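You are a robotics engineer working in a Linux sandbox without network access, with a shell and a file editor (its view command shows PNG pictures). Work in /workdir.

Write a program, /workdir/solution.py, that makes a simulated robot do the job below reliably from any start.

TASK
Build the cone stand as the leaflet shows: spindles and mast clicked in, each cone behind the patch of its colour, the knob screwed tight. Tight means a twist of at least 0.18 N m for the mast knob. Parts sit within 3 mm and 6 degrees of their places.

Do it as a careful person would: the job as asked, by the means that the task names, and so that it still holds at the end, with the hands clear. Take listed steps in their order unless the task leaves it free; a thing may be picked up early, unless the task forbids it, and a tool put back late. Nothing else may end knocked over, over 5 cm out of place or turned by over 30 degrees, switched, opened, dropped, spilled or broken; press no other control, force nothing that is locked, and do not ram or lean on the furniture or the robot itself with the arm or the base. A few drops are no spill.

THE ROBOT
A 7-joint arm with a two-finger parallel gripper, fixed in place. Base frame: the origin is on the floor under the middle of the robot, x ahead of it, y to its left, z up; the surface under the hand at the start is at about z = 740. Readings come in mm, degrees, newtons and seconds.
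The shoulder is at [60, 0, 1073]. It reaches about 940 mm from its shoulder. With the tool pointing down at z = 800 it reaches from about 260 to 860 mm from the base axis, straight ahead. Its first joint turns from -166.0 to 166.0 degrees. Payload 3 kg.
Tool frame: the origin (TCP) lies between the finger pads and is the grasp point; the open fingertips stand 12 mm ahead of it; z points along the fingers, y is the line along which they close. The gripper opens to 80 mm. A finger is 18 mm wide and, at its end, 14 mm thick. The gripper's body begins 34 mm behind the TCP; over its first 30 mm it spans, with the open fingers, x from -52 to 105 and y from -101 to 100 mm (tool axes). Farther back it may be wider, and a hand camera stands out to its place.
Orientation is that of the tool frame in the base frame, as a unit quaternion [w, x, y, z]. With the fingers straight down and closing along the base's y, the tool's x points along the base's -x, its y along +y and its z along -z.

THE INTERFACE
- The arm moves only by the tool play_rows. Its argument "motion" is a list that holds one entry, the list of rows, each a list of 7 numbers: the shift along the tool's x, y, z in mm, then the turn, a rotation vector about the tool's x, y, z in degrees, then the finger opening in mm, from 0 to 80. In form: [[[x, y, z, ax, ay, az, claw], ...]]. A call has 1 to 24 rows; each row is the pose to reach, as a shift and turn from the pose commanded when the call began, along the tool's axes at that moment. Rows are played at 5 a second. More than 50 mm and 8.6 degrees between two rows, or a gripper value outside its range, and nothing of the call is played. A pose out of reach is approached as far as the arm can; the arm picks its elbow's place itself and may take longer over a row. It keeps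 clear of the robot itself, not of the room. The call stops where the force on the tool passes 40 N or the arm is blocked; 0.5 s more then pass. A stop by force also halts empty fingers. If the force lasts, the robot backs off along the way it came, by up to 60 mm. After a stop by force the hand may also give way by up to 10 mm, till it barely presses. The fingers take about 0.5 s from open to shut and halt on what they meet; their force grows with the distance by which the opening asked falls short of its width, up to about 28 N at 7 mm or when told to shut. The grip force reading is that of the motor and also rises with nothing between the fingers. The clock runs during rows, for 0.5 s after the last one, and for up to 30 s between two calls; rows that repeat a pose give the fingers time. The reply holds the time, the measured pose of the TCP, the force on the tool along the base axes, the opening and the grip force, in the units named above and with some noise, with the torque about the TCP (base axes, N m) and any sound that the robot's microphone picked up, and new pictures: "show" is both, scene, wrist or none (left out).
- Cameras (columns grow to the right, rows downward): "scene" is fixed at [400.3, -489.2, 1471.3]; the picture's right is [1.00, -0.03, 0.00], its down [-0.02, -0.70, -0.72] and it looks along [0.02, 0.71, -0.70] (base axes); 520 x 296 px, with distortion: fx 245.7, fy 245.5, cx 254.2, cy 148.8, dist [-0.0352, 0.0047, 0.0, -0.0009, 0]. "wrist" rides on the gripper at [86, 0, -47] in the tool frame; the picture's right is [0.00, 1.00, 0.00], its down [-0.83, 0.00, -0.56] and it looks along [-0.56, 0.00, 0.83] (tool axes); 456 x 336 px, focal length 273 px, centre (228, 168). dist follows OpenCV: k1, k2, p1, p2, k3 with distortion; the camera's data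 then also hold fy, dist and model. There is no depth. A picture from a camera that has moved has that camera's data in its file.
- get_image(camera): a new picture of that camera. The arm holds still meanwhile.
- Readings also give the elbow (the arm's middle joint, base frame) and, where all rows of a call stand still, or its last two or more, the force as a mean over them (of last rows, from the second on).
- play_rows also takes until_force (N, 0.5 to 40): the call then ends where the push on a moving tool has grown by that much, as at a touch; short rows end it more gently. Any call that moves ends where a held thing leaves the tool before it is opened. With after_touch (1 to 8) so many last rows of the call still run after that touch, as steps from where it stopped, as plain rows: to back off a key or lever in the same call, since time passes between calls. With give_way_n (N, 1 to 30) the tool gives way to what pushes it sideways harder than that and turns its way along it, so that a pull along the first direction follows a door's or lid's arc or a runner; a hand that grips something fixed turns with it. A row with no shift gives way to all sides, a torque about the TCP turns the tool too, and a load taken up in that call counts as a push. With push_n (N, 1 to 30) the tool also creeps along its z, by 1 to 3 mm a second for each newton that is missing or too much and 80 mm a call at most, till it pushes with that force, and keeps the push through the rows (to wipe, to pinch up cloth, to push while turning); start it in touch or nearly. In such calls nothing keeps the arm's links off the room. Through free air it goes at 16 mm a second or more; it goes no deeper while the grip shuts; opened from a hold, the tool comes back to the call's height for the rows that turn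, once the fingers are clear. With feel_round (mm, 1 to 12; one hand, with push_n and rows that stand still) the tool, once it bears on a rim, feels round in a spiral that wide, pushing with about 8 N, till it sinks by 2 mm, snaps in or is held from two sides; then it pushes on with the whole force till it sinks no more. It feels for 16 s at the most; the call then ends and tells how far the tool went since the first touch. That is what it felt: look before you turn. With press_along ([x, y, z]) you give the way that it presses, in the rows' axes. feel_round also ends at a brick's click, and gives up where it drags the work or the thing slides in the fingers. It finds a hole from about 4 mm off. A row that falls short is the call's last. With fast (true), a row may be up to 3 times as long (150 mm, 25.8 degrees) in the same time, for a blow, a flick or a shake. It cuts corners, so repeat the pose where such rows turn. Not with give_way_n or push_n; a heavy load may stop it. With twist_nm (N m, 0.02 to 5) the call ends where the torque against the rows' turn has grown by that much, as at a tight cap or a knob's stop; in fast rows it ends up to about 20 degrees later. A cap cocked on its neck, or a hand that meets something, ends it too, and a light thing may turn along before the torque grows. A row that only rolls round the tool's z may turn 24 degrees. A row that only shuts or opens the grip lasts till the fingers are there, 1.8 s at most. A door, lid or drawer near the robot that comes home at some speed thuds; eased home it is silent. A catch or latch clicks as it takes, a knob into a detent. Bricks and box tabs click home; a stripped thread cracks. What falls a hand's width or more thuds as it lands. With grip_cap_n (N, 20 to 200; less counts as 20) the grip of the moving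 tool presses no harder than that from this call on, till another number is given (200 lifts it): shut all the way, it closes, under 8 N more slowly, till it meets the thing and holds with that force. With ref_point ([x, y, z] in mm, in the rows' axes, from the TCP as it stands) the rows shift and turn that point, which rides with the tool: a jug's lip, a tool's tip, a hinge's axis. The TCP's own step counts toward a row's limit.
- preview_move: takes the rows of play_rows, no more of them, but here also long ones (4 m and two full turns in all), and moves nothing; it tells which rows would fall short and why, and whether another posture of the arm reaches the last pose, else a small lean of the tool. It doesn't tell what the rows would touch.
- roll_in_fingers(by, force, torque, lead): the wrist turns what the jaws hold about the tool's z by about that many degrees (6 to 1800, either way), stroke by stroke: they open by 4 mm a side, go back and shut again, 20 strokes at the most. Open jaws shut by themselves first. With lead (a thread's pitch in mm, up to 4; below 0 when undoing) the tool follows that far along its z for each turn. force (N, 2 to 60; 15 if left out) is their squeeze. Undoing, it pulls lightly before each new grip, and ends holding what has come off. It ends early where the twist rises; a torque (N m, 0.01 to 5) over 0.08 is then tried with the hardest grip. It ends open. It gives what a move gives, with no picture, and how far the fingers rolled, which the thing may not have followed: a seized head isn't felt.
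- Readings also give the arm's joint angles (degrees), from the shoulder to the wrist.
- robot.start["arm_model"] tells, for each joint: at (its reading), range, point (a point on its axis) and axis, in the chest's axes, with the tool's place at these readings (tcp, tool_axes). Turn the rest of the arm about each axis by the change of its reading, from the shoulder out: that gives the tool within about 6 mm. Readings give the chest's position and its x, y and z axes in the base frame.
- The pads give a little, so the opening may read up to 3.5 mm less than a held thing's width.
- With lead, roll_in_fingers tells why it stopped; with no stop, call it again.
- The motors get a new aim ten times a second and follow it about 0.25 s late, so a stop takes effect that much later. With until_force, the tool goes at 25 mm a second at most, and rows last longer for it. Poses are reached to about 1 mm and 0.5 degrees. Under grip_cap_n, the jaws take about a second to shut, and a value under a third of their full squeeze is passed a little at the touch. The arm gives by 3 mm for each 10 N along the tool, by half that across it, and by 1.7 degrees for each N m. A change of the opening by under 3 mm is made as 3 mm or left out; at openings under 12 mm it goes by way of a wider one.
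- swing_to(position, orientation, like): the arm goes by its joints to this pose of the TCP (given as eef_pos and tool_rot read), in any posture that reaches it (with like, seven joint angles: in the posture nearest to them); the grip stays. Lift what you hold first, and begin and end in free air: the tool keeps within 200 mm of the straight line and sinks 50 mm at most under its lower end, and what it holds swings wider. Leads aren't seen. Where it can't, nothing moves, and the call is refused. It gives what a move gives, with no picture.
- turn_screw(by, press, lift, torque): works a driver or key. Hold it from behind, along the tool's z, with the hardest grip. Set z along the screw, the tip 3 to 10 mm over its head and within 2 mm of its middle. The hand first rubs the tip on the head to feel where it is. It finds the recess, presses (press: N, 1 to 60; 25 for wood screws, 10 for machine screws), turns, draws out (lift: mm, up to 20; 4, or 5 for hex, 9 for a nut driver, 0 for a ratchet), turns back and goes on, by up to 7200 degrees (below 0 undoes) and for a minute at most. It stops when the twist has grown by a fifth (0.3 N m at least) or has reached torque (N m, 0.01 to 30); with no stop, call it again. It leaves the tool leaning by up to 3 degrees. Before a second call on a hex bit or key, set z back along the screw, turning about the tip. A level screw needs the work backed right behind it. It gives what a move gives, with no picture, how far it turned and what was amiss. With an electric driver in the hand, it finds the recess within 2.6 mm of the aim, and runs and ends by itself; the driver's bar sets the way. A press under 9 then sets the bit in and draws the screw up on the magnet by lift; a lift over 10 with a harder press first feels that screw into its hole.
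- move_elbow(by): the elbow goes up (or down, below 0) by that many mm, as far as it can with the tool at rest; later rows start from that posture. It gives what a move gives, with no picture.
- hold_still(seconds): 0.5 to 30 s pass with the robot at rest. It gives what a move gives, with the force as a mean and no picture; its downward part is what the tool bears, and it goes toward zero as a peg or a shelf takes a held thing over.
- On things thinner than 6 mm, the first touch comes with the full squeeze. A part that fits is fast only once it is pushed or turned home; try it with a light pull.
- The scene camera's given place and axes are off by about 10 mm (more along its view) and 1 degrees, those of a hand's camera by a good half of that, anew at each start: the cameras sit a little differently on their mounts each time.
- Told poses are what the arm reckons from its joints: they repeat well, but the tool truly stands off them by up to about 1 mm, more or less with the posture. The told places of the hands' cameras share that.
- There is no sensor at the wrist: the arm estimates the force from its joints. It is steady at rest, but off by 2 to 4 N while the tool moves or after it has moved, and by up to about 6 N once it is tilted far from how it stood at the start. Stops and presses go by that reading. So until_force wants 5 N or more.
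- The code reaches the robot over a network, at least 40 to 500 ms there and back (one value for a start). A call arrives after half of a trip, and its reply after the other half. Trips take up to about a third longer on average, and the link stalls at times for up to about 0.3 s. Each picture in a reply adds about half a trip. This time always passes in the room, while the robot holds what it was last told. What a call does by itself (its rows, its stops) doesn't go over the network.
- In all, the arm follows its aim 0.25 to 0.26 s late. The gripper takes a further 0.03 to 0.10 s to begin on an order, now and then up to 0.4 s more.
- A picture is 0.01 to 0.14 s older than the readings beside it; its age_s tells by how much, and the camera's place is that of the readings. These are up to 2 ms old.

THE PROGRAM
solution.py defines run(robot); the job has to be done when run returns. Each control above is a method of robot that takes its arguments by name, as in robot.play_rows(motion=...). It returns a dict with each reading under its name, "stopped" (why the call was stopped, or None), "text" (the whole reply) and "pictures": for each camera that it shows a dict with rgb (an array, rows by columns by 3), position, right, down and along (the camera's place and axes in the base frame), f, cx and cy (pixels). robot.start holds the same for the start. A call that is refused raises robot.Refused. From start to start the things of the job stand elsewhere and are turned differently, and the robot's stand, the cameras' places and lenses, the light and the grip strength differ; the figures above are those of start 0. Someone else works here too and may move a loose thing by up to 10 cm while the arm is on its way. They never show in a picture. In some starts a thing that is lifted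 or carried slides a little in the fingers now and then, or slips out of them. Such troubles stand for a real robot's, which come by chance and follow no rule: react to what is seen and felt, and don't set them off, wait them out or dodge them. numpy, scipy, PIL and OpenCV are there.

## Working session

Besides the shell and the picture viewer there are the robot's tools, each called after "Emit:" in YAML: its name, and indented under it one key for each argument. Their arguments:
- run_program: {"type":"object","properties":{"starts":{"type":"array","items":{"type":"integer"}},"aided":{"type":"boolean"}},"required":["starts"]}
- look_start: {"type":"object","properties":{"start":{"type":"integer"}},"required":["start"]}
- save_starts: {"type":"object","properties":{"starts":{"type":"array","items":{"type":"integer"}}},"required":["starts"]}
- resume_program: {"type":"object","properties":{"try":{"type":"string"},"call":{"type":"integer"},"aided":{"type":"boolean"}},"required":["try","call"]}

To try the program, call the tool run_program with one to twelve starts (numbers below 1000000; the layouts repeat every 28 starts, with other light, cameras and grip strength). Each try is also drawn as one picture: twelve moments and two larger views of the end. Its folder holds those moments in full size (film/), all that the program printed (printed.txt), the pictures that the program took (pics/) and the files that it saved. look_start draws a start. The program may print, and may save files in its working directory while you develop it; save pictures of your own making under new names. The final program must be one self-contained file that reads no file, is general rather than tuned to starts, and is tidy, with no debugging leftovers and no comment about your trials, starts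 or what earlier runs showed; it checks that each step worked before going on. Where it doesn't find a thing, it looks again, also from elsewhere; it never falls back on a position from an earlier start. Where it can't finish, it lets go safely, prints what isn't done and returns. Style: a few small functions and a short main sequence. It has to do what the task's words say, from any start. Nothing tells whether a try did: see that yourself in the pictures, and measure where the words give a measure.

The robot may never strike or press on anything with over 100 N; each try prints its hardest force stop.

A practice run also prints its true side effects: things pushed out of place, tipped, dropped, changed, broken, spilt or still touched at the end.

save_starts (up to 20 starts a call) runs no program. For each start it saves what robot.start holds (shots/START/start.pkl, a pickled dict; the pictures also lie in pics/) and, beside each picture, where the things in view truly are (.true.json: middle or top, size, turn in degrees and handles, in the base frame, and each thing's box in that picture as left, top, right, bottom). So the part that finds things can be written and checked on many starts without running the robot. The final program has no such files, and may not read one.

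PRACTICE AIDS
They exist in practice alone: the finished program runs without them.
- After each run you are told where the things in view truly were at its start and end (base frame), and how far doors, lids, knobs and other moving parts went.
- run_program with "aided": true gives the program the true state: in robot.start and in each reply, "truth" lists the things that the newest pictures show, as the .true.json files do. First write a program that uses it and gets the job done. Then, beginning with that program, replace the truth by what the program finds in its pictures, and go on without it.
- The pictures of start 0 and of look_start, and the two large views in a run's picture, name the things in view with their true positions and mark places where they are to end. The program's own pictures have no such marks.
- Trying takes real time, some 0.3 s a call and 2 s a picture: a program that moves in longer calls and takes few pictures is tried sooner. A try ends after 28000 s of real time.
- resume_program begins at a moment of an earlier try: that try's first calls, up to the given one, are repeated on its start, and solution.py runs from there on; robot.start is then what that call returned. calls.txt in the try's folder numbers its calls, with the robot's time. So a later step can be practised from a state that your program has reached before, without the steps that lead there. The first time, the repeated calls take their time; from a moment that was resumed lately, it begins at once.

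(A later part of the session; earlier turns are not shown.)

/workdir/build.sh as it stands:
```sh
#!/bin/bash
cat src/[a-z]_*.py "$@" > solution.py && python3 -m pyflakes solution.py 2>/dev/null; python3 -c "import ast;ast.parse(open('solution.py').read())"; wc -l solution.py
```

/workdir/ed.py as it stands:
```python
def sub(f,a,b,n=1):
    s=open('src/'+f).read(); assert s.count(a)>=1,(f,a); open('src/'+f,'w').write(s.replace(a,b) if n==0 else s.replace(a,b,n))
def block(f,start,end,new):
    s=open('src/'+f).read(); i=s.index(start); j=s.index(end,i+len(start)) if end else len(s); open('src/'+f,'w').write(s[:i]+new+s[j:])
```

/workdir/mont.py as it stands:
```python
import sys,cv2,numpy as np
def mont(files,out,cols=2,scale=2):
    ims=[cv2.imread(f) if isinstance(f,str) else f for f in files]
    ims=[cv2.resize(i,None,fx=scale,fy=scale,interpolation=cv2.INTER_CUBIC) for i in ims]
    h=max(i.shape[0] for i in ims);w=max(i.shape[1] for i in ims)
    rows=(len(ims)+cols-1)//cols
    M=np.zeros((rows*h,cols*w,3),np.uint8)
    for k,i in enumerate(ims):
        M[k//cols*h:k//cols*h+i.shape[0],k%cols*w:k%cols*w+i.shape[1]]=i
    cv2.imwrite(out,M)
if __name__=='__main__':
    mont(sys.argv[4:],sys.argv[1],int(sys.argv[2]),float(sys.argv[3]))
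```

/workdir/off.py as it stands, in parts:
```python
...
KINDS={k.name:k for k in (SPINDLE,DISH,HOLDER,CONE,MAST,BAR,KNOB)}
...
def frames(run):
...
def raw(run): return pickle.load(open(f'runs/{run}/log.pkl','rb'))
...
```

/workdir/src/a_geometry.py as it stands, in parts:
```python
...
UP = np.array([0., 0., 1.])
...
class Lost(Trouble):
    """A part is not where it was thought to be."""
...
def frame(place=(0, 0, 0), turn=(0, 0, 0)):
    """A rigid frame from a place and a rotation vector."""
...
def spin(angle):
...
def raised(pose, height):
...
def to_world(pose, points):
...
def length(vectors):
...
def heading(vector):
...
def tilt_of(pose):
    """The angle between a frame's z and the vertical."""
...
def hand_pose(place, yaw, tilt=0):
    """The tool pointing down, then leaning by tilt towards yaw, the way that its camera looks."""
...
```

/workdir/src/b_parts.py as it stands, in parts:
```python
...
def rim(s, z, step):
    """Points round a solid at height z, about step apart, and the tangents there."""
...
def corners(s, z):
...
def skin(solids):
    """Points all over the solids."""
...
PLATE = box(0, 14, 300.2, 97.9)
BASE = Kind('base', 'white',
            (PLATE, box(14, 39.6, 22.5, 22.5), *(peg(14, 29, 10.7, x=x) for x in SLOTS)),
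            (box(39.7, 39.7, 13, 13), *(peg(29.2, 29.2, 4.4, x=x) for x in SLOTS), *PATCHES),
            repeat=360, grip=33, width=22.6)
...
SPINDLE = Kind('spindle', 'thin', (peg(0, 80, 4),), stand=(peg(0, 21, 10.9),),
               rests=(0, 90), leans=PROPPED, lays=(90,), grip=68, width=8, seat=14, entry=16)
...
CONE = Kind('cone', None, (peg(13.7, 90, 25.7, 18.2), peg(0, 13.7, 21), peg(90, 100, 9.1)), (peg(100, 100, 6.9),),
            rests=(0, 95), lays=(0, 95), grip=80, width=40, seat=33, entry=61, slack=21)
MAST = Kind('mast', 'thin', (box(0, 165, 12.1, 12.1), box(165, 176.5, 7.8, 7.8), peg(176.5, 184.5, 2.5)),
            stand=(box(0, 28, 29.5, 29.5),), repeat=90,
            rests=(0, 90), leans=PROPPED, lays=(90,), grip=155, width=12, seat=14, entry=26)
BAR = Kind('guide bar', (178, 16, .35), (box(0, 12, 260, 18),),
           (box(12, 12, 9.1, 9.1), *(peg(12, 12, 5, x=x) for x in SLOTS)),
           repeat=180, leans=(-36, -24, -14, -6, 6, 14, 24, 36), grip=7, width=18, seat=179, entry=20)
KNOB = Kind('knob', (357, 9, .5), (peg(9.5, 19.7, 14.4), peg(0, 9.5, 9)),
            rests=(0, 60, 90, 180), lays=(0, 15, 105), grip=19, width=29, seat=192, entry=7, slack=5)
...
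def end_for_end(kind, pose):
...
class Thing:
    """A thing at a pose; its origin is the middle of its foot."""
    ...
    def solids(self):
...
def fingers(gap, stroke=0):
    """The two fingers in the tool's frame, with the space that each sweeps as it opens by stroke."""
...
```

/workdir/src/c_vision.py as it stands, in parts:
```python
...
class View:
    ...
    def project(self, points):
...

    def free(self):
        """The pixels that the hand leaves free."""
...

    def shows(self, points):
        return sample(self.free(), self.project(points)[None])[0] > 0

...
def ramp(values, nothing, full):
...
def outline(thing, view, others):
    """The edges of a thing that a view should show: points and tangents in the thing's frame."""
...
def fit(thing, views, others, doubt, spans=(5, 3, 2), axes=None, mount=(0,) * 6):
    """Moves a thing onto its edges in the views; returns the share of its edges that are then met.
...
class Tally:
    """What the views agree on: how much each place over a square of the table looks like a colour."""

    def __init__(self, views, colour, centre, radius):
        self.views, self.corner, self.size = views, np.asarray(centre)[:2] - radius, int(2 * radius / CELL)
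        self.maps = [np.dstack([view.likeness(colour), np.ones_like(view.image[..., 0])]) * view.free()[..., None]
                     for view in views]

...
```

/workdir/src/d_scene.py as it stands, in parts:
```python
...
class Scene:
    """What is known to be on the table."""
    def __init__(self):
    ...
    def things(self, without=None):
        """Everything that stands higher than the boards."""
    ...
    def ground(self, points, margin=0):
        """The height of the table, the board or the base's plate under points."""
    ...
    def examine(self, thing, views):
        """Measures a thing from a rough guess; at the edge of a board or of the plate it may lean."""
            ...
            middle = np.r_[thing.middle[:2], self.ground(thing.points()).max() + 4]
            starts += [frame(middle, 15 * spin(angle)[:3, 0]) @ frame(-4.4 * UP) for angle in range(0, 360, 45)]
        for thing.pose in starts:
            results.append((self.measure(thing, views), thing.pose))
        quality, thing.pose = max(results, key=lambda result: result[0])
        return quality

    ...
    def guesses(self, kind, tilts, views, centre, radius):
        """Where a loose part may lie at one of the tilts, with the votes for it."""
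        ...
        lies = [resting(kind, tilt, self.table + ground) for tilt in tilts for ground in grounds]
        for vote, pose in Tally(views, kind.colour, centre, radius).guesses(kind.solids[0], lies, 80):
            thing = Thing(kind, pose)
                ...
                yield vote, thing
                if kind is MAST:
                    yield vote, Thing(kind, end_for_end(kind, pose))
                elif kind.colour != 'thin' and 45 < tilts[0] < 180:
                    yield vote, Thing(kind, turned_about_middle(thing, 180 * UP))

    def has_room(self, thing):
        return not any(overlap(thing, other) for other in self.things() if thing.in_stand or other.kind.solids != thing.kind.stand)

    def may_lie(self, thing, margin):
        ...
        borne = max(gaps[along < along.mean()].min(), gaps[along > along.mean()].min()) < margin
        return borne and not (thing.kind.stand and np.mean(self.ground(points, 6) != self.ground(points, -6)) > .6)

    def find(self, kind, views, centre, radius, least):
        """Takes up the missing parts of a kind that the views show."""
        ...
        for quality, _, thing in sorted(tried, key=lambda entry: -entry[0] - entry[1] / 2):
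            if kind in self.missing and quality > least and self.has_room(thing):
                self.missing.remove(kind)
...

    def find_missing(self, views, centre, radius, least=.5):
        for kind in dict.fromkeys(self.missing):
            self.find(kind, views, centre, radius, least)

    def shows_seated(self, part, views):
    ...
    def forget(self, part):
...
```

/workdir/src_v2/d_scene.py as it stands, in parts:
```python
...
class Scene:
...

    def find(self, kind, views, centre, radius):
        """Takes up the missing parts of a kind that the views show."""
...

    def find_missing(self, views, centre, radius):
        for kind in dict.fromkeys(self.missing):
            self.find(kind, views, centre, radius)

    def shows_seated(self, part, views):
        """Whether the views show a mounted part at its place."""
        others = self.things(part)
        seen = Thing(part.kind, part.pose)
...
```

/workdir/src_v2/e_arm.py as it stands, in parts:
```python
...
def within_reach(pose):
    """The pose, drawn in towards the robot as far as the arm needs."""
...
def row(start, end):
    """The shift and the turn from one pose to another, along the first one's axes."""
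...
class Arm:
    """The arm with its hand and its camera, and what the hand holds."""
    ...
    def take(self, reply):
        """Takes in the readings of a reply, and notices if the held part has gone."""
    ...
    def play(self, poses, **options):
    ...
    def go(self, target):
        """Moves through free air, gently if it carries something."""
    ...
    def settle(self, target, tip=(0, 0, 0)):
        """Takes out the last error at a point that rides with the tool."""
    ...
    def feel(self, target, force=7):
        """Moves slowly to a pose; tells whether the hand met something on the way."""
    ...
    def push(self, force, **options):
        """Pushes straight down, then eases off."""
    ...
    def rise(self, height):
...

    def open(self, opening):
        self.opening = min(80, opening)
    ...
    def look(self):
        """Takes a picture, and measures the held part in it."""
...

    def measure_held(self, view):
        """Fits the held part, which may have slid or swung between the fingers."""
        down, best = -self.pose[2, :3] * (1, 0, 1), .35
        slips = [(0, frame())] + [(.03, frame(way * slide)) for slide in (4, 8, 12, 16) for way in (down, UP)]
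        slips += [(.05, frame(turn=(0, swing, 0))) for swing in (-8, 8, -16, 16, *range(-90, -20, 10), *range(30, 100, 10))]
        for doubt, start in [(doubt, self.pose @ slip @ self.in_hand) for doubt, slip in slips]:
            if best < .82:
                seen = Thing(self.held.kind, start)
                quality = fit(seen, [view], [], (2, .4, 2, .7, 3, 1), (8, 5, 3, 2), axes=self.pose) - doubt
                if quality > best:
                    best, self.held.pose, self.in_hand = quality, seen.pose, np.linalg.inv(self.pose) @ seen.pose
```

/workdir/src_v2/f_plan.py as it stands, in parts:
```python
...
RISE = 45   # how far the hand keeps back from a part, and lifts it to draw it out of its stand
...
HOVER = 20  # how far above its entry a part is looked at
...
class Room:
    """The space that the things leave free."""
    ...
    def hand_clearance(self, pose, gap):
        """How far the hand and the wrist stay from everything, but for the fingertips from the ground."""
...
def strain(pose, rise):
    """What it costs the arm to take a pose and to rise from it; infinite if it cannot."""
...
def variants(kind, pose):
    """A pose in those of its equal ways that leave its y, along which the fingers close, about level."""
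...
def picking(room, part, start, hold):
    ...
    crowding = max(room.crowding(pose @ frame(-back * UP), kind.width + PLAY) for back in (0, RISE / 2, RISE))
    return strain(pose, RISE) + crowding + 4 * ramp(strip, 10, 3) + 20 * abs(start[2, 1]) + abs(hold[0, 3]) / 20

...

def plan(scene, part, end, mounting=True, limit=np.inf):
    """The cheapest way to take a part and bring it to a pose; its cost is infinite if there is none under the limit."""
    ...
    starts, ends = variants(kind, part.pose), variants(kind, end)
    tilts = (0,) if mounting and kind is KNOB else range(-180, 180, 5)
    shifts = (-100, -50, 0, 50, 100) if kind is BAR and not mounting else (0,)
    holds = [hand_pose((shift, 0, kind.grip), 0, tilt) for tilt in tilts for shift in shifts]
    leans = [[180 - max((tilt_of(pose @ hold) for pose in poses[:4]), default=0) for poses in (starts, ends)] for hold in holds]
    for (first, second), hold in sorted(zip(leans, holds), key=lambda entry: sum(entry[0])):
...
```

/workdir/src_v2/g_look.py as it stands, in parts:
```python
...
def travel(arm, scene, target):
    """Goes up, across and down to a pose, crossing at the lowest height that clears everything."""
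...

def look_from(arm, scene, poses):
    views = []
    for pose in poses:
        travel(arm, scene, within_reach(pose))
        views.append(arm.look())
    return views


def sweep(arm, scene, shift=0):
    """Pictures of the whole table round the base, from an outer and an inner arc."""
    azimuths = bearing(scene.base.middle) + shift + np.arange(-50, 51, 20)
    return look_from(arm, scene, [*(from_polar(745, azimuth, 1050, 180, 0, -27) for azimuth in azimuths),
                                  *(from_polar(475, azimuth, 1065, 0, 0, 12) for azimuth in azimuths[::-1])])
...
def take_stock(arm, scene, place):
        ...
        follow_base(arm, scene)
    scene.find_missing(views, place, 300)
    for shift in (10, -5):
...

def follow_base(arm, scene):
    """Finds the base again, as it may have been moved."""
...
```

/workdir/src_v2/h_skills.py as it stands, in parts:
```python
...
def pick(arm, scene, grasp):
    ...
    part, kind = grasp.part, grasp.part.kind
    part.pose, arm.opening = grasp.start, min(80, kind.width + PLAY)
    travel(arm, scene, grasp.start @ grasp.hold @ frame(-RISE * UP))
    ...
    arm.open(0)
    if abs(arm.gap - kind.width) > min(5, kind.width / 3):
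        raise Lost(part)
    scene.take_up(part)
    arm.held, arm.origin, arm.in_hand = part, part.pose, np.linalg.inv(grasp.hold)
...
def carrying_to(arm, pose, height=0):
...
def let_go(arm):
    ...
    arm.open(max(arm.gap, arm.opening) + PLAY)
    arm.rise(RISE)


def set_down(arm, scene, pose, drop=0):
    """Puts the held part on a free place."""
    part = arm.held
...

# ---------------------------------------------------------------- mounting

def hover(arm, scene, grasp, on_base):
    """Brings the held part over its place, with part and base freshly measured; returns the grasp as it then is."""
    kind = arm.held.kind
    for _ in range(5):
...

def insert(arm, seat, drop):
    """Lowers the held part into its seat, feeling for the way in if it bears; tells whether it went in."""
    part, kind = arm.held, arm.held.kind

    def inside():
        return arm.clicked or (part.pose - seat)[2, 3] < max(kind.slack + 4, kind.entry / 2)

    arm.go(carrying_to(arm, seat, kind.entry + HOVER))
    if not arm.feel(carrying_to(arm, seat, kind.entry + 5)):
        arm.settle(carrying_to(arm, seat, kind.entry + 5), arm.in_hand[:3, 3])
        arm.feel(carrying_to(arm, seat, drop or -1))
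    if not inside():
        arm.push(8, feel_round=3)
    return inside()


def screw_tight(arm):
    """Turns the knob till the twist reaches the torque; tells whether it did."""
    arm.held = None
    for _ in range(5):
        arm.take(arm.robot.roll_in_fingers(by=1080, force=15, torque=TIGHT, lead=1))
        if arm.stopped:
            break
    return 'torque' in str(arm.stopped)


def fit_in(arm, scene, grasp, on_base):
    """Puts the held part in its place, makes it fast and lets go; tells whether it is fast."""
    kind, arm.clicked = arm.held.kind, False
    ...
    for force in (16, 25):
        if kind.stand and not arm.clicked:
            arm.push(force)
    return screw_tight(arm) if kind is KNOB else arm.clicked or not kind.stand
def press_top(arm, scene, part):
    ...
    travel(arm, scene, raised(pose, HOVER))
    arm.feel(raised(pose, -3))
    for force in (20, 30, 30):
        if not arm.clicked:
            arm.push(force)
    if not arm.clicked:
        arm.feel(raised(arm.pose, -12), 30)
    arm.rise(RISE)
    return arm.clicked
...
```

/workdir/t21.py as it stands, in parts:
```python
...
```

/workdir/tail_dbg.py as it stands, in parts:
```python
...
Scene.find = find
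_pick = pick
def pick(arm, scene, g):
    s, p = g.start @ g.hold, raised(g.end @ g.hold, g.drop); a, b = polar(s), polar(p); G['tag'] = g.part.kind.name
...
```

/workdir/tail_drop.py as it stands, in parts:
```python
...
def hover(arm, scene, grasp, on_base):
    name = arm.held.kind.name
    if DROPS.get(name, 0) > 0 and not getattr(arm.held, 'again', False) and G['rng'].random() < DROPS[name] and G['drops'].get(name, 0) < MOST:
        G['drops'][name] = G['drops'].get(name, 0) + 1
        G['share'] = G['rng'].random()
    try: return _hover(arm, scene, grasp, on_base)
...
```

View /workdir/v/a.png

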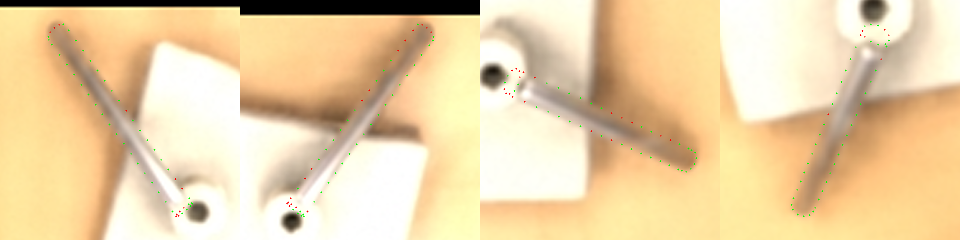

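```bash
cd /workdir && python3 - <<'E'
from ed import *
block('c_vision.py','    def free(self):','    def shows(self','''    def free(self, known=()):
        """The pixels that the hand, and any known convex pieces, leave free."""
        mask = np.zeros(self.rgb.shape[:2], np.uint8)
        mask[3:-3, 3:-3] = 1
        for piece in (*self.blinds, *known):
            hull = cv2.convexHull(self.project(piece).astype(np.int32))
            cv2.fillConvexPoly(mask, hull, 0)
            cv2.polylines(mask, [hull], True, 0, 3)
        return mask

''')
sub('c_vision.py',"def __init__(self, views, colour, centre, radius):","def __init__(self, views, colour, centre, radius, known=()):")
sub('c_vision.py',"* view.free()[..., None]","* view.free(known)[..., None]")
sub('d_scene.py',"""        for vote, pose in Tally(views, kind.colour, centre, radius).guesses(kind.solids[0], lies, 80):""",
"""        tally = Tally(views, kind.colour, centre, radius, self.pieces() if kind.stand else ())
        for vote, pose in tally.guesses(kind.solids[0], lies, 40):""")
sub('d_scene.py',"    def has_room(self",'''    def pieces(self):
        """What is known to be there as convex pieces, and the rims of the plate and the boards."""
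        pieces = [to_world(thing.pose, skin((s,))) for thing in self.things() for s in thing.solids + thing.kind.marks if s is not PLATE]
        for slab in (self.base, *self.boards):
            s = slab.solids[0]
            ends = np.array([corners(s._replace(a=s.a + grow, b=s.b + grow), z) for grow in (-2, 2) for z in (s.low, s.high)])
            pieces += [to_world(slab.pose, np.r_[ends[:, k - 1], ends[:, k]]) for k in range(4)]
        return pieces

    def has_room(self''')
sub('d_scene.py',"""        return borne and not (thing.kind.stand and np.mean(self.ground(points, 6) != self.ground(points, -6)) > .6)""",
"""        line = to_world(thing.pose, np.linspace(0, thing.kind.solids[0].high, 9)[:, None] * UP)
        return borne and not (thing.kind.stand and np.mean(self.ground(line, 6) != self.ground(line, -6)) > .7)""")
E
cat >> off.py <<'E'
def scene_at(v):
    sc=Scene(); sc.camera=v.camera; sc.base=Thing(BASE,v.things[0].pose); sc.table=sc.base.pose[2,3]; sc.boards=v.boards; sc.fixed=v.things[1:]; return sc
E
OMP_NUM_THREADS=1 python3 t21.py
```

```text
(28, 29, 30, 31) [ 626.9  475.5 1010.2]
  v0.66 q0.61 [689.43 525.18 744.48] 90 171 True
  v0.40 q0.32 [671.12 767.   740.03] 91 87 True
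  v0.30 q0.21 [371.62 323.84 744.51] 90 29 True
  v0.27 q0.43 [680.24 583.31 737.37] 90 123 True
  v0.27 q0.27 [399.71 257.44 747.9 ] 90 52 False
1.6495842933654785
  v0.54 q0.69 [689.66 525.62 743.02] 87 172 True
  v0.26 q0.23 [457.62 580.58 779.95] 137 160 True
  v0.25 q0.41 [676.39 581.61 747.76] 80 125 False
  v0.25 q0.34 [569.51 575.37 774.78] 138 158 False
  v0.21 q0.21 [570.28 509.14 767.08] 41 1 False
15.218636751174927
(41, 42, 43, 44) [ 703.4  278.7 1010.4]
  v0.70 q0.60 [689.27 525.87 744.44] 90 173 True
  v0.35 q0.38 [505.39 186.31 744.47] 90 135 True
  v0.34 q0.38 [717.11 565.37 744.45] 90 83 True
  v0.26 q0.27 [445.12 210.46 752.48] 90 16 False
  v0.22 q0.37 [704.74 218.86 737.79] 90 32 False
1.7598567008972168
  v0.48 q0.37 [757.13  71.25 776.59] 42 86 False
  v0.47 q0.00 [881.45  56.1  769.11] 55 132 True
  v0.44 q0.00 [919.67   8.33 768.57] 54 132 False
  v0.44 q0.67 [879.03 196.75 785.36] 42 153 False
  v0.43 q0.30 [576.43 543.29 771.45] 123 108 False
15.675658702850342
(56, 57, 58, 59) [ 644.2  240.4 1009.8]
  v0.47 q0.41 [359.33 331.28 744.52] 90 135 True
  v0.42 q0.53 [613.28 222.03 752.54] 90 124 False
  v0.37 q0.48 [483.14 207.42 744.48] 90 135 True
  v0.32 q0.26 [570.13 234.38 752.51] 90 4 False
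  v0.31 q0.14 [431.91 208.41 744.52] 90 42 True
1.6251301765441895
  v0.51 q0.56 [880.67 204.86 768.23] 54 164 True
  v0.42 q0.73 [598.99 235.7  758.91] 64 2 True
  v0.36 q0.19 [850.41 168.33 775.89] 54 164 True
  v0.31 q0.29 [781.48  95.81 776.12] 42 157 True
  v0.28 q0.38 [578.53 531.75 783.27] 125 102 False
15.48314118385315<string>:103: RuntimeWarning: invalid value encountered in divide
```

```bash
cd /workdir && python3 - <<'E'
from ed import *
sub('d_scene.py',"""        pieces = [to_world(thing.pose, skin((s,))) for thing in self.things() for s in thing.solids + thing.kind.marks if s is not PLATE]
""","""        pieces = [to_world(thing.pose, np.r_[rim(s, s.low, 4)[0], rim(s, s.high, 4)[0]])
                  for thing in self.things() for s in thing.solids + thing.kind.marks if s is not PLATE]
""")
sub('d_scene.py',"""    def find_missing(self, views, centre, radius, least=.5):
        for kind in dict.fromkeys(self.missing):
            self.find(kind, views, centre, radius, least)
""",'''    def find_missing(self, views, centre, radius):
        """Returns the missing parts that it has found in the views."""
        known = len(self.loose)
        for kind in dict.fromkeys(self.missing):
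            self.find(kind, views, centre, radius)
        return self.loose[known:]
''')
sub('d_scene.py',"def find(self, kind, views, centre, radius, least):","def find(self, kind, views, centre, radius):")
sub('d_scene.py',"quality > least and self.has_room","quality > .5 and self.has_room")
sub('d_scene.py',"""            starts += [frame(middle, 15 * spin(angle)[:3, 0]) @ frame(-4.4 * UP) for angle in range(0, 360, 45)]
""","""            starts += [frame(middle, 15 * spin(angle)[:3, 0]) @ frame(-4.4 * UP) for angle in range(0, 360, 45)]
        if thing.kind is MAST and tilt_of(thing.pose) > 20:
            ways = thing.pose, end_for_end(MAST, thing.pose)
            starts = [way @ frame(slide * UP) for way in ways for slide in range(-21, 22, 6)]
""")
sub('d_scene.py',"""                if kind is MAST:
                    yield vote, Thing(kind, end_for_end(kind, pose))
                elif kind.colour != 'thin' and 45 < tilts[0] < 180:
""","""                if not kind.stand and 45 < tilts[0] < 180:
""")
# looking
block('g_look.py','def look_from(','def sweep(','''def look_from(arm, scene, poses):
    """Pictures from the poses, each raised as far as the things under it need."""
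    views, room = [], Room(scene)
    for pose in poses:
        while room.hand_clearance(within_reach(pose), 80) < 20:
            pose = raised(pose, 15)
        travel(arm, scene, within_reach(pose))
        views.append(arm.look())
    return views


''')
block('g_look.py','    scene.find_missing(views, place, 300)','def follow_base','''    search(arm, scene, views, place, 300)
    for shift in (10, -5):
        if scene.missing:
            views += sweep(arm, scene, shift)
            search(arm, scene, views, scene.base.middle, 650)


def search(arm, scene, views, centre, radius):
    """Finds missing parts in the views; one that seems to have fallen over gets a closer look from all sides."""
    for _ in range(3):
        fallen = [part for part in scene.find_missing(views, centre, radius) if tilt_of(part.pose) > 5]
        for part in fallen:
            views += look_round(arm, scene, part.middle, 930)
            if scene.examine(part, views[-4:]) < .55:
                scene.forget(part)
                scene.refuted += [part] * 2
        if all(part in scene.loose for part in fallen):
            return


''')
# in hand
block('e_arm.py','    def measure_held(',None,'''    def measure_held(self, view):
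        """Fits the held part anew if the view clearly shows that it has slid or swung between the fingers."""
        part, down = self.held, -self.pose[2, :3] * (1, 0, 1)
        best = .15 + fit(Thing(part.kind, part.pose), [view], [], (.7, .4, .7, .3, .5, .3), (4, 3, 2), axes=self.pose)
        if best > .85 or len(outline(part, view, [])[0]) < 30:
            return
        slips = [frame(down * slide) for slide in (0, 4, 8, 12, 16)]
        slips += [frame(turn=(0, swing, 0)) for swing in (-8, 8, -16, 16, *range(-90, -20, 10), *range(30, 100, 10))]
        for start in [self.pose @ slip @ self.in_hand for slip in slips]:
            seen = Thing(part.kind, start)
            quality = fit(seen, [view], [], (1.5, .4, 1.5, .7, 3, 1), (8, 5, 3, 2), axes=self.pose)
            if quality > max(best, .6):
                best, part.pose, self.in_hand = quality, seen.pose, np.linalg.inv(self.pose) @ seen.pose
''')
sub('e_arm.py',"    def open(self, opening):",'''    def raise_elbow(self):
        """Brings the elbow back up if it has swung out to the side."""
        if abs(self.reply['joint angles'][2]) > 45:
            self.take(self.robot.move_elbow(by=150))

    def open(self, opening):''')
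# insertion
block('h_skills.py','def insert(','def screw_tight','''def insert(arm, seat, drop):
    """Lowers the held part into its seat; tells whether it went in.

    If it bears, a short part feels for the way in, and a rod, which would swing, is tried at places all round.
    """
    part, kind = arm.held, arm.held.kind

    def inside():
        return arm.clicked or (part.pose - seat)[2, 3] < max(kind.slack + 4, kind.entry / 2)

    arm.go(carrying_to(arm, seat, kind.entry + HOVER))
    if arm.feel(carrying_to(arm, seat, kind.entry + 5)):
        seat = raised(seat, 0)
    for offset in TRIES if kind.stand else TRIES[:1]:
        aim = frame(spin(heading(arm.pose[:3, 1]))[:3, :2] @ offset) @ seat
        if not arm.stopped or any(offset):
            above = max(kind.entry + 5, (part.pose - seat)[2, 3] + 4 * bool(arm.stopped))
            arm.play([raised(arm.pose, above - (part.pose - seat)[2, 3])] * 2 + [carrying_to(arm, aim, above)] * 2)
            arm.settle(carrying_to(arm, aim, above), arm.in_hand[:3, 3])
            arm.feel(carrying_to(arm, aim, drop or -1))
        if inside():
            return True
    if not kind.stand:
        arm.push(8, feel_round=3)
    return inside()


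''')
E
```

```text
(no output)
```

```bash
cd /workdir && python3 - <<'E'
from ed import *
block('h_skills.py','def insert(','def screw_tight','''def lower(arm, seat, drop):
    """Lowers the held part straight towards its seat, till it is there or bears on something."""
    above = carrying_to(arm, seat, arm.held.kind.entry + 5)
    if not arm.feel(above):
        arm.settle(above, arm.in_hand[:3, 3])
        arm.feel(carrying_to(arm, seat, drop or -1))


def insert(arm, seat, drop):
    """Tells whether the held part went in. If it bears, it feels round; a rod would swing, and is tried beside instead."""
    part, kind = arm.held, arm.held.kind

    def inside():
        return arm.clicked or (part.pose - seat)[2, 3] < max(kind.slack + 4, kind.entry / 2)

    arm.go(carrying_to(arm, seat, kind.entry + HOVER))
    lower(arm, seat, drop)
    if not kind.stand and not inside():
        arm.push(8, feel_round=3)
    for offset in BESIDE:
        if kind.stand and not inside():
            arm.play([raised(arm.pose, 6)] * 2)
            lower(arm, frame(1.4 * spin(heading(arm.pose[:3, 1]))[:3, :2] @ offset) @ seat, drop)
    return inside()


''')
sub('h_skills.py',"# ---------------------------------------------------------------- mounting\n","""# ---------------------------------------------------------------- mounting

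BESIDE = ((0, 1), (0, -1), (1, 0), (-1, 0), (1, 1), (1, -1), (-1, -1), (-1, 1), (0, 2), (0, -2), (2, 0), (-2, 0))

""")
sub('h_skills.py',"""    arm.feel(raised(pose, -3))
    for force in (20, 30, 30):
        if not arm.clicked:
            arm.push(force)
    if not arm.clicked:
        arm.feel(raised(arm.pose, -12), 30)
""","""    if arm.feel(raised(pose, -7)):
        for force in (20, 30, 30):
            if not arm.clicked:
                arm.push(force)
        if not arm.clicked:
            arm.feel(raised(arm.pose, -12), 30)
""")
sub('h_skills.py',"""        if kind.stand and not arm.clicked:
            arm.push(force)""","""        if kind.stand and not arm.clicked and (arm.held.pose - grasp.end)[2, 3] > -4:
            arm.push(force)""")
sub('h_skills.py',"""    arm.rise(RISE)


def set_down""","""    arm.rise(RISE)
    arm.raise_elbow()


def set_down""")
sub('h_skills.py',"""    if abs(arm.gap - kind.width) > min(5, kind.width / 3):
        raise Lost(part)""","""    if abs(arm.gap - kind.width) > min(5, kind.width / 3):
        scene.refuted.append(part)
        raise Lost(part)""")
# planner
sub('f_plan.py',"""    tilts = (0,) if mounting and kind is KNOB else range(-180, 180, 5)
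    shifts = (-100, -50, 0, 50, 100) if kind is BAR and not mounting else (0,)
    holds = [hand_pose((shift, 0, kind.grip), 0, tilt) for tilt in tilts for shift in shifts]
""","""    if kind is SPINDLE and tilt_of(part.pose) > 20:
        starts += variants(kind, end_for_end(kind, part.pose))
    tilts = (0,) if mounting and kind is KNOB else range(-180, 180, 5)
    holds = [hand_pose(spot, 0, tilt) for tilt in tilts for spot in grip_spots(kind, mounting)]
""")
sub('f_plan.py',"def plan(scene,",'''def grip_spots(kind, mounting):
    """Where a part may be held; a long one anywhere along it if it is only to be put elsewhere."""
    if mounting or not kind.leans:
        return [(0, 0, kind.grip)]
    if kind is BAR:
        return [(x, 0, kind.grip) for x in (-100, -50, 0, 50, 100)]
    return [(0, 0, z) for z in np.linspace(12, kind.grip, 5)]


def plan(scene,''')
sub('f_plan.py',"""    return strain(pose, RISE) + crowding + 4 * ramp(strip, 10, 3) + 20 * abs(start[2, 1]) + abs(hold[0, 3]) / 20""",
"""    lever = length((pose[:3, 3] - to_world(start, UP * kind.solids[0].high / 2))[:2])
    return strain(pose, RISE) + crowding + 4 * ramp(strip, 10, 3) + 20 * abs(start[2, 1]) + lever / 20""")
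sub('h_skills.py',"""    part.pose, arm.opening = grasp.start,""","""    part.pose, arm.opening = grasp.start,""")
E
cat > t23.py <<'E'
from off import *
import collections
R=collections.defaultdict(list)
class A: pass
for run in sorted(glob.glob('runs/017*')):
    run=run[5:]; F=frames(run); L=raw(run)
    for k,(v,d) in enumerate(zip(F,L)):
        if not v.held: continue
        a=A(); a.pose=v.tool; a.in_hand=d['in_hand0']; a.held=Thing(v.held.kind,v.tool@a.in_hand)
        q=fit(Thing(a.held.kind, a.held.pose), [v], [], (.7, .4, .7, .3, .5, .3), (4, 3, 2), axes=a.pose); n=len(outline(a.held,v,[])[0])
        Arm.measure_held(a,v); m=row(frame(),a.in_hand@np.linalg.inv(d['in_hand0']))
        R[a.held.kind.name].append((q,n))
        if length(m)>.01: print(run,k,a.held.kind.name,f'q{q:.2f} n{n}',m)
for n,a in R.items(): print(n,len(a),np.percentile(a,[0,10,50,90],axis=0).T.ravel())
E
OMP_NUM_THREADS=1 python3 t23.py
```

```text
017_start20 57 holder q0.33 n35 [ 1.45 -0.34  0.54  0.07 -6.13 -0.4 ]
spindle 35 [ 0.    0.76  0.82  0.84  3.   40.   42.   45.2 ]
dish 28 [ 0.62  0.69  0.76  0.83 44.   47.7  51.   52.  ]
holder 32 [ 0.33  0.71  0.79  0.85 20.   28.3  34.5  50.  ]
cone 28 [  0.58   0.61   0.67   0.72  69.    78.7   84.   105.3 ]
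mast 26 [  0.75   0.76   0.86   0.92  66.    99.5  105.   111.  ]
guide bar 9 [ 0.5   0.6   0.82  0.86  9.   12.2  46.   50.8 ]
knob 7 [ 0.62  0.64  0.69  0.8  40.   40.6  42.   44.  ]
```

```bash
cd /workdir && grep -h ' end ' runs/017*/ev.txt; python3 - <<'E'
s=open('tail_drop.py').read()
s=s.replace("G['drops'].get(name, 0) < MOST:","G['drops'].get(name, 0) < MOST.get(name, 1):").replace("G['share'] = G['rng'].random()","G['share'] = max(0, G['rng'].uniform(-.3, 1))")
open('tail_drop.py','w').write(s)
s=open('tail_dbg.py').read()
s=s.replace("_pick = pick\n","""_examine = Scene.examine
def examine(self, thing, views):
    q = _examine(self, thing, views)
    if sys._getframe(1).f_code.co_name == 'search': ev('  close', thing.kind.name, f'#{len(LOG)-1} q{q:.2f}', thing.middle, f'T{tilt_of(thing.pose):.0f}')
    return q
Scene.examine = examine
_lower = lower
def lower(arm, seat, drop):
    _lower(arm, seat, drop)
    if sys._getframe(1).f_locals.get('offset'): ev('  peck', sys._getframe(1).f_locals['offset'], (arm.held.pose - seat)[2, 3].round(1))
_pick = pick
""")
open('tail_dbg.py','w').write(s)
E
cat > cfg.py <<'E'
DROPS = {'spindle': .45, 'dish': .15, 'holder': .15, 'cone': .3, 'mast': .8, 'guide bar': .6, 'knob': .8}
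MOST = {'spindle': 2}
E
OMP_NUM_THREADS=1 python3 mock.py 0 16; cat t18.py | head -20; ls t1*.py | xargs grep -l "survey\|find_missing"
```

```text
[505] end 1207.3 53
[512] end 1206.1 71
[474] end 1111.3 70
[660] end 1534.2 69
[577] end 1436.4 63
[359] end 792.4 51
[513] end 1171.3 60
[496] end 1145.2 54
Still running in the background as job /tmp/bash_jobs.1000/91d30c01adf7 (pid 4859).
```

```bash
cd /workdir && cat /tmp/bash_jobs.1000/91d30c01adf7/stdout | tail -5; kill -- -$(cat /tmp/bash_jobs.1000/91d30c01adf7/pid); OMP_NUM_THREADS=1 timeout 40 python3 -X faulthandler -c "
import faulthandler,sys; faulthandler.dump_traceback_later(25,exit=True); sys.argv=['m','0']; exec(open('mock.py').read())" 2>&1 | tail -12
```

```text
[660] end 1534.2 69
[577] end 1436.4 63
[359] end 792.4 51
[513] end 1171.3 60
[496] end 1145.2 54
  File "<string>", line 902 in crowding
  File "<string>", line 943 in <genexpr>
  File "<string>", line 943 in picking
  File "<string>", line 987 in plan
  File "<string>", line 1355 in <genexpr>
  File "<string>", line 869 in cheapest
  File "<string>", line 1355 in choose
  File "<string>", line 1363 in advance
  File "<string>", line 1393 in work_off
  File "<string>", line 1417 in run
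  File "<string>", line 26 in <module>
  File "<string>", line 2 in <module>
```

```bash
cd /workdir && OMP_NUM_THREADS=1 timeout 140 python3 -u -X faulthandler -c "
import faulthandler,sys; faulthandler.dump_traceback_later(100,exit=True); sys.argv=['m','0','16']; exec(open('mock.py').read())" 2>&1 | tail -22
```

```text
The cone stand is built.
0 344 calls 790 s sim 45 s cpu
Setback: no spindle can be brought to its place.
Timeout (0:01:40)!
Thread 0x00007fc3e5b67780 (most recent call first):
  File "<string>", line 883 in beside
  File "<string>", line 893 in clearance
  File "<string>", line 897 in hand_clearance
  File "<string>", line 902 in crowding
  File "<string>", line 957 in placing
  File "<string>", line 990 in plan
  File "<string>", line 1355 in <genexpr>
  File "<string>", line 869 in cheapest
  File "<string>", line 1355 in choose
  File "<string>", line 1363 in advance
  File "<string>", line 1393 in work_off
  File "<string>", line 1417 in run
  File "<string>", line 26 in <module>
  File "<string>", line 2 in <module>
```

```bash
cd /workdir && cat t13.py; OMP_NUM_THREADS=1 timeout 200 python3 t13.py 16 | cut -c1-160 | head -8
```

```text
from off import *
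def desc(g):
    if g.cost==np.inf: return 'NONE'
    a=polar(g.start@g.hold); p=raised(g.end@g.hold,g.drop); b=polar(p)
    return f"c{g.cost:.1f} l{180-tilt_of(g.start@g.hold):.0f}/{180-tilt_of(p):.0f} r{a[0]:.0f}/{a[3]:.0f}>{b[0]:.0f}/{b[3]:.0f} d{g.drop:.0f}"
if __name__=='__main__':
  for s in sys.argv[1:]:
    sc=scene_of(s); t0=time.time(); o=[]
    for step in leaflet_steps(sc,sc.cones):
        while step:
            e,g=choose(sc,plan,step)
            if not g:
                t1=time.time(); _,d=choose(sc,plan_detour,step)
                if not d: o.append('FAIL '+step[0][0].name); break
                o.append(f'DETOUR {d.part.kind.name} {desc(d)} {time.time()-t1:.0f}s'); d.part.pose=d.end; continue
            if g.cost>7: o.append(e[0].name+' '+desc(g))
            sc.take_up(g.part); sc.mounted.append((g.part,np.linalg.inv(sc.base.pose)@g.end)); step.remove(e)
    print('==',s,round(time.time()-t0),'s',' | '.join(o),flush=True)
== 16 40 s holder c14.8 l26/70 r458/-94>485/-70 d45 | holder c15.2 l26/70 r544/-83>430/71 d45
```

```bash
cd /workdir && cat > t24.py <<'E'
from off import *
# survey regression: t24.py run...
for run in sys.argv[1:]:
    F=frames(run); L=raw(run); n=sum(d['tag']=='survey' for d in L); k=next(i for i,v in enumerate(F) if len(v.things)>5); ref=F[k]
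    V=F[k-20:k-4]
    for v in V: v.camera=ref.camera
    sc=scene_at(ref); sc.fixed=[]; t0=time.time()
    parts=[t for t in ref.things if t.kind.name in KINDS]
    sc.missing=[t.kind if t.kind.name=='cone' else KINDS[t.kind.name] for t in parts]
    sc.missing=[replace(CONE,colour=k.colour) if k.name=='cone' else k for k in sc.missing]
    sc.find_missing(V,sc.base.middle,650)
    d=[min(length(t.middle-p.middle) for p in parts if p.kind.name==t.kind.name) for t in sc.loose]
    print(run,len(parts),'missing',[k.name for k in sc.missing],'max diff',round(max(d),1),round(time.time()-t0),'s')
E
OMP_NUM_THREADS=1 timeout 500 python3 t24.py 017_start1 017_start7 017_start16 017_start20 017_start8 017_start14
```

```text
017_start1 19 missing [] max diff 0.0 12 s
017_start7 19 missing [] max diff 0.1 12 s
017_start16 19 missing [] max diff 0.1 13 s
017_start20 19 missing [] max diff 0.0 12 s
017_start8 19 missing [] max diff 0.1 11 s
017_start14 19 missing [] max diff 0.1 13 s
```

```bash
cd /workdir && ./build.sh tail_dbg.py tail_drop.py cfg.py
```

```text
1535 solution.py
```

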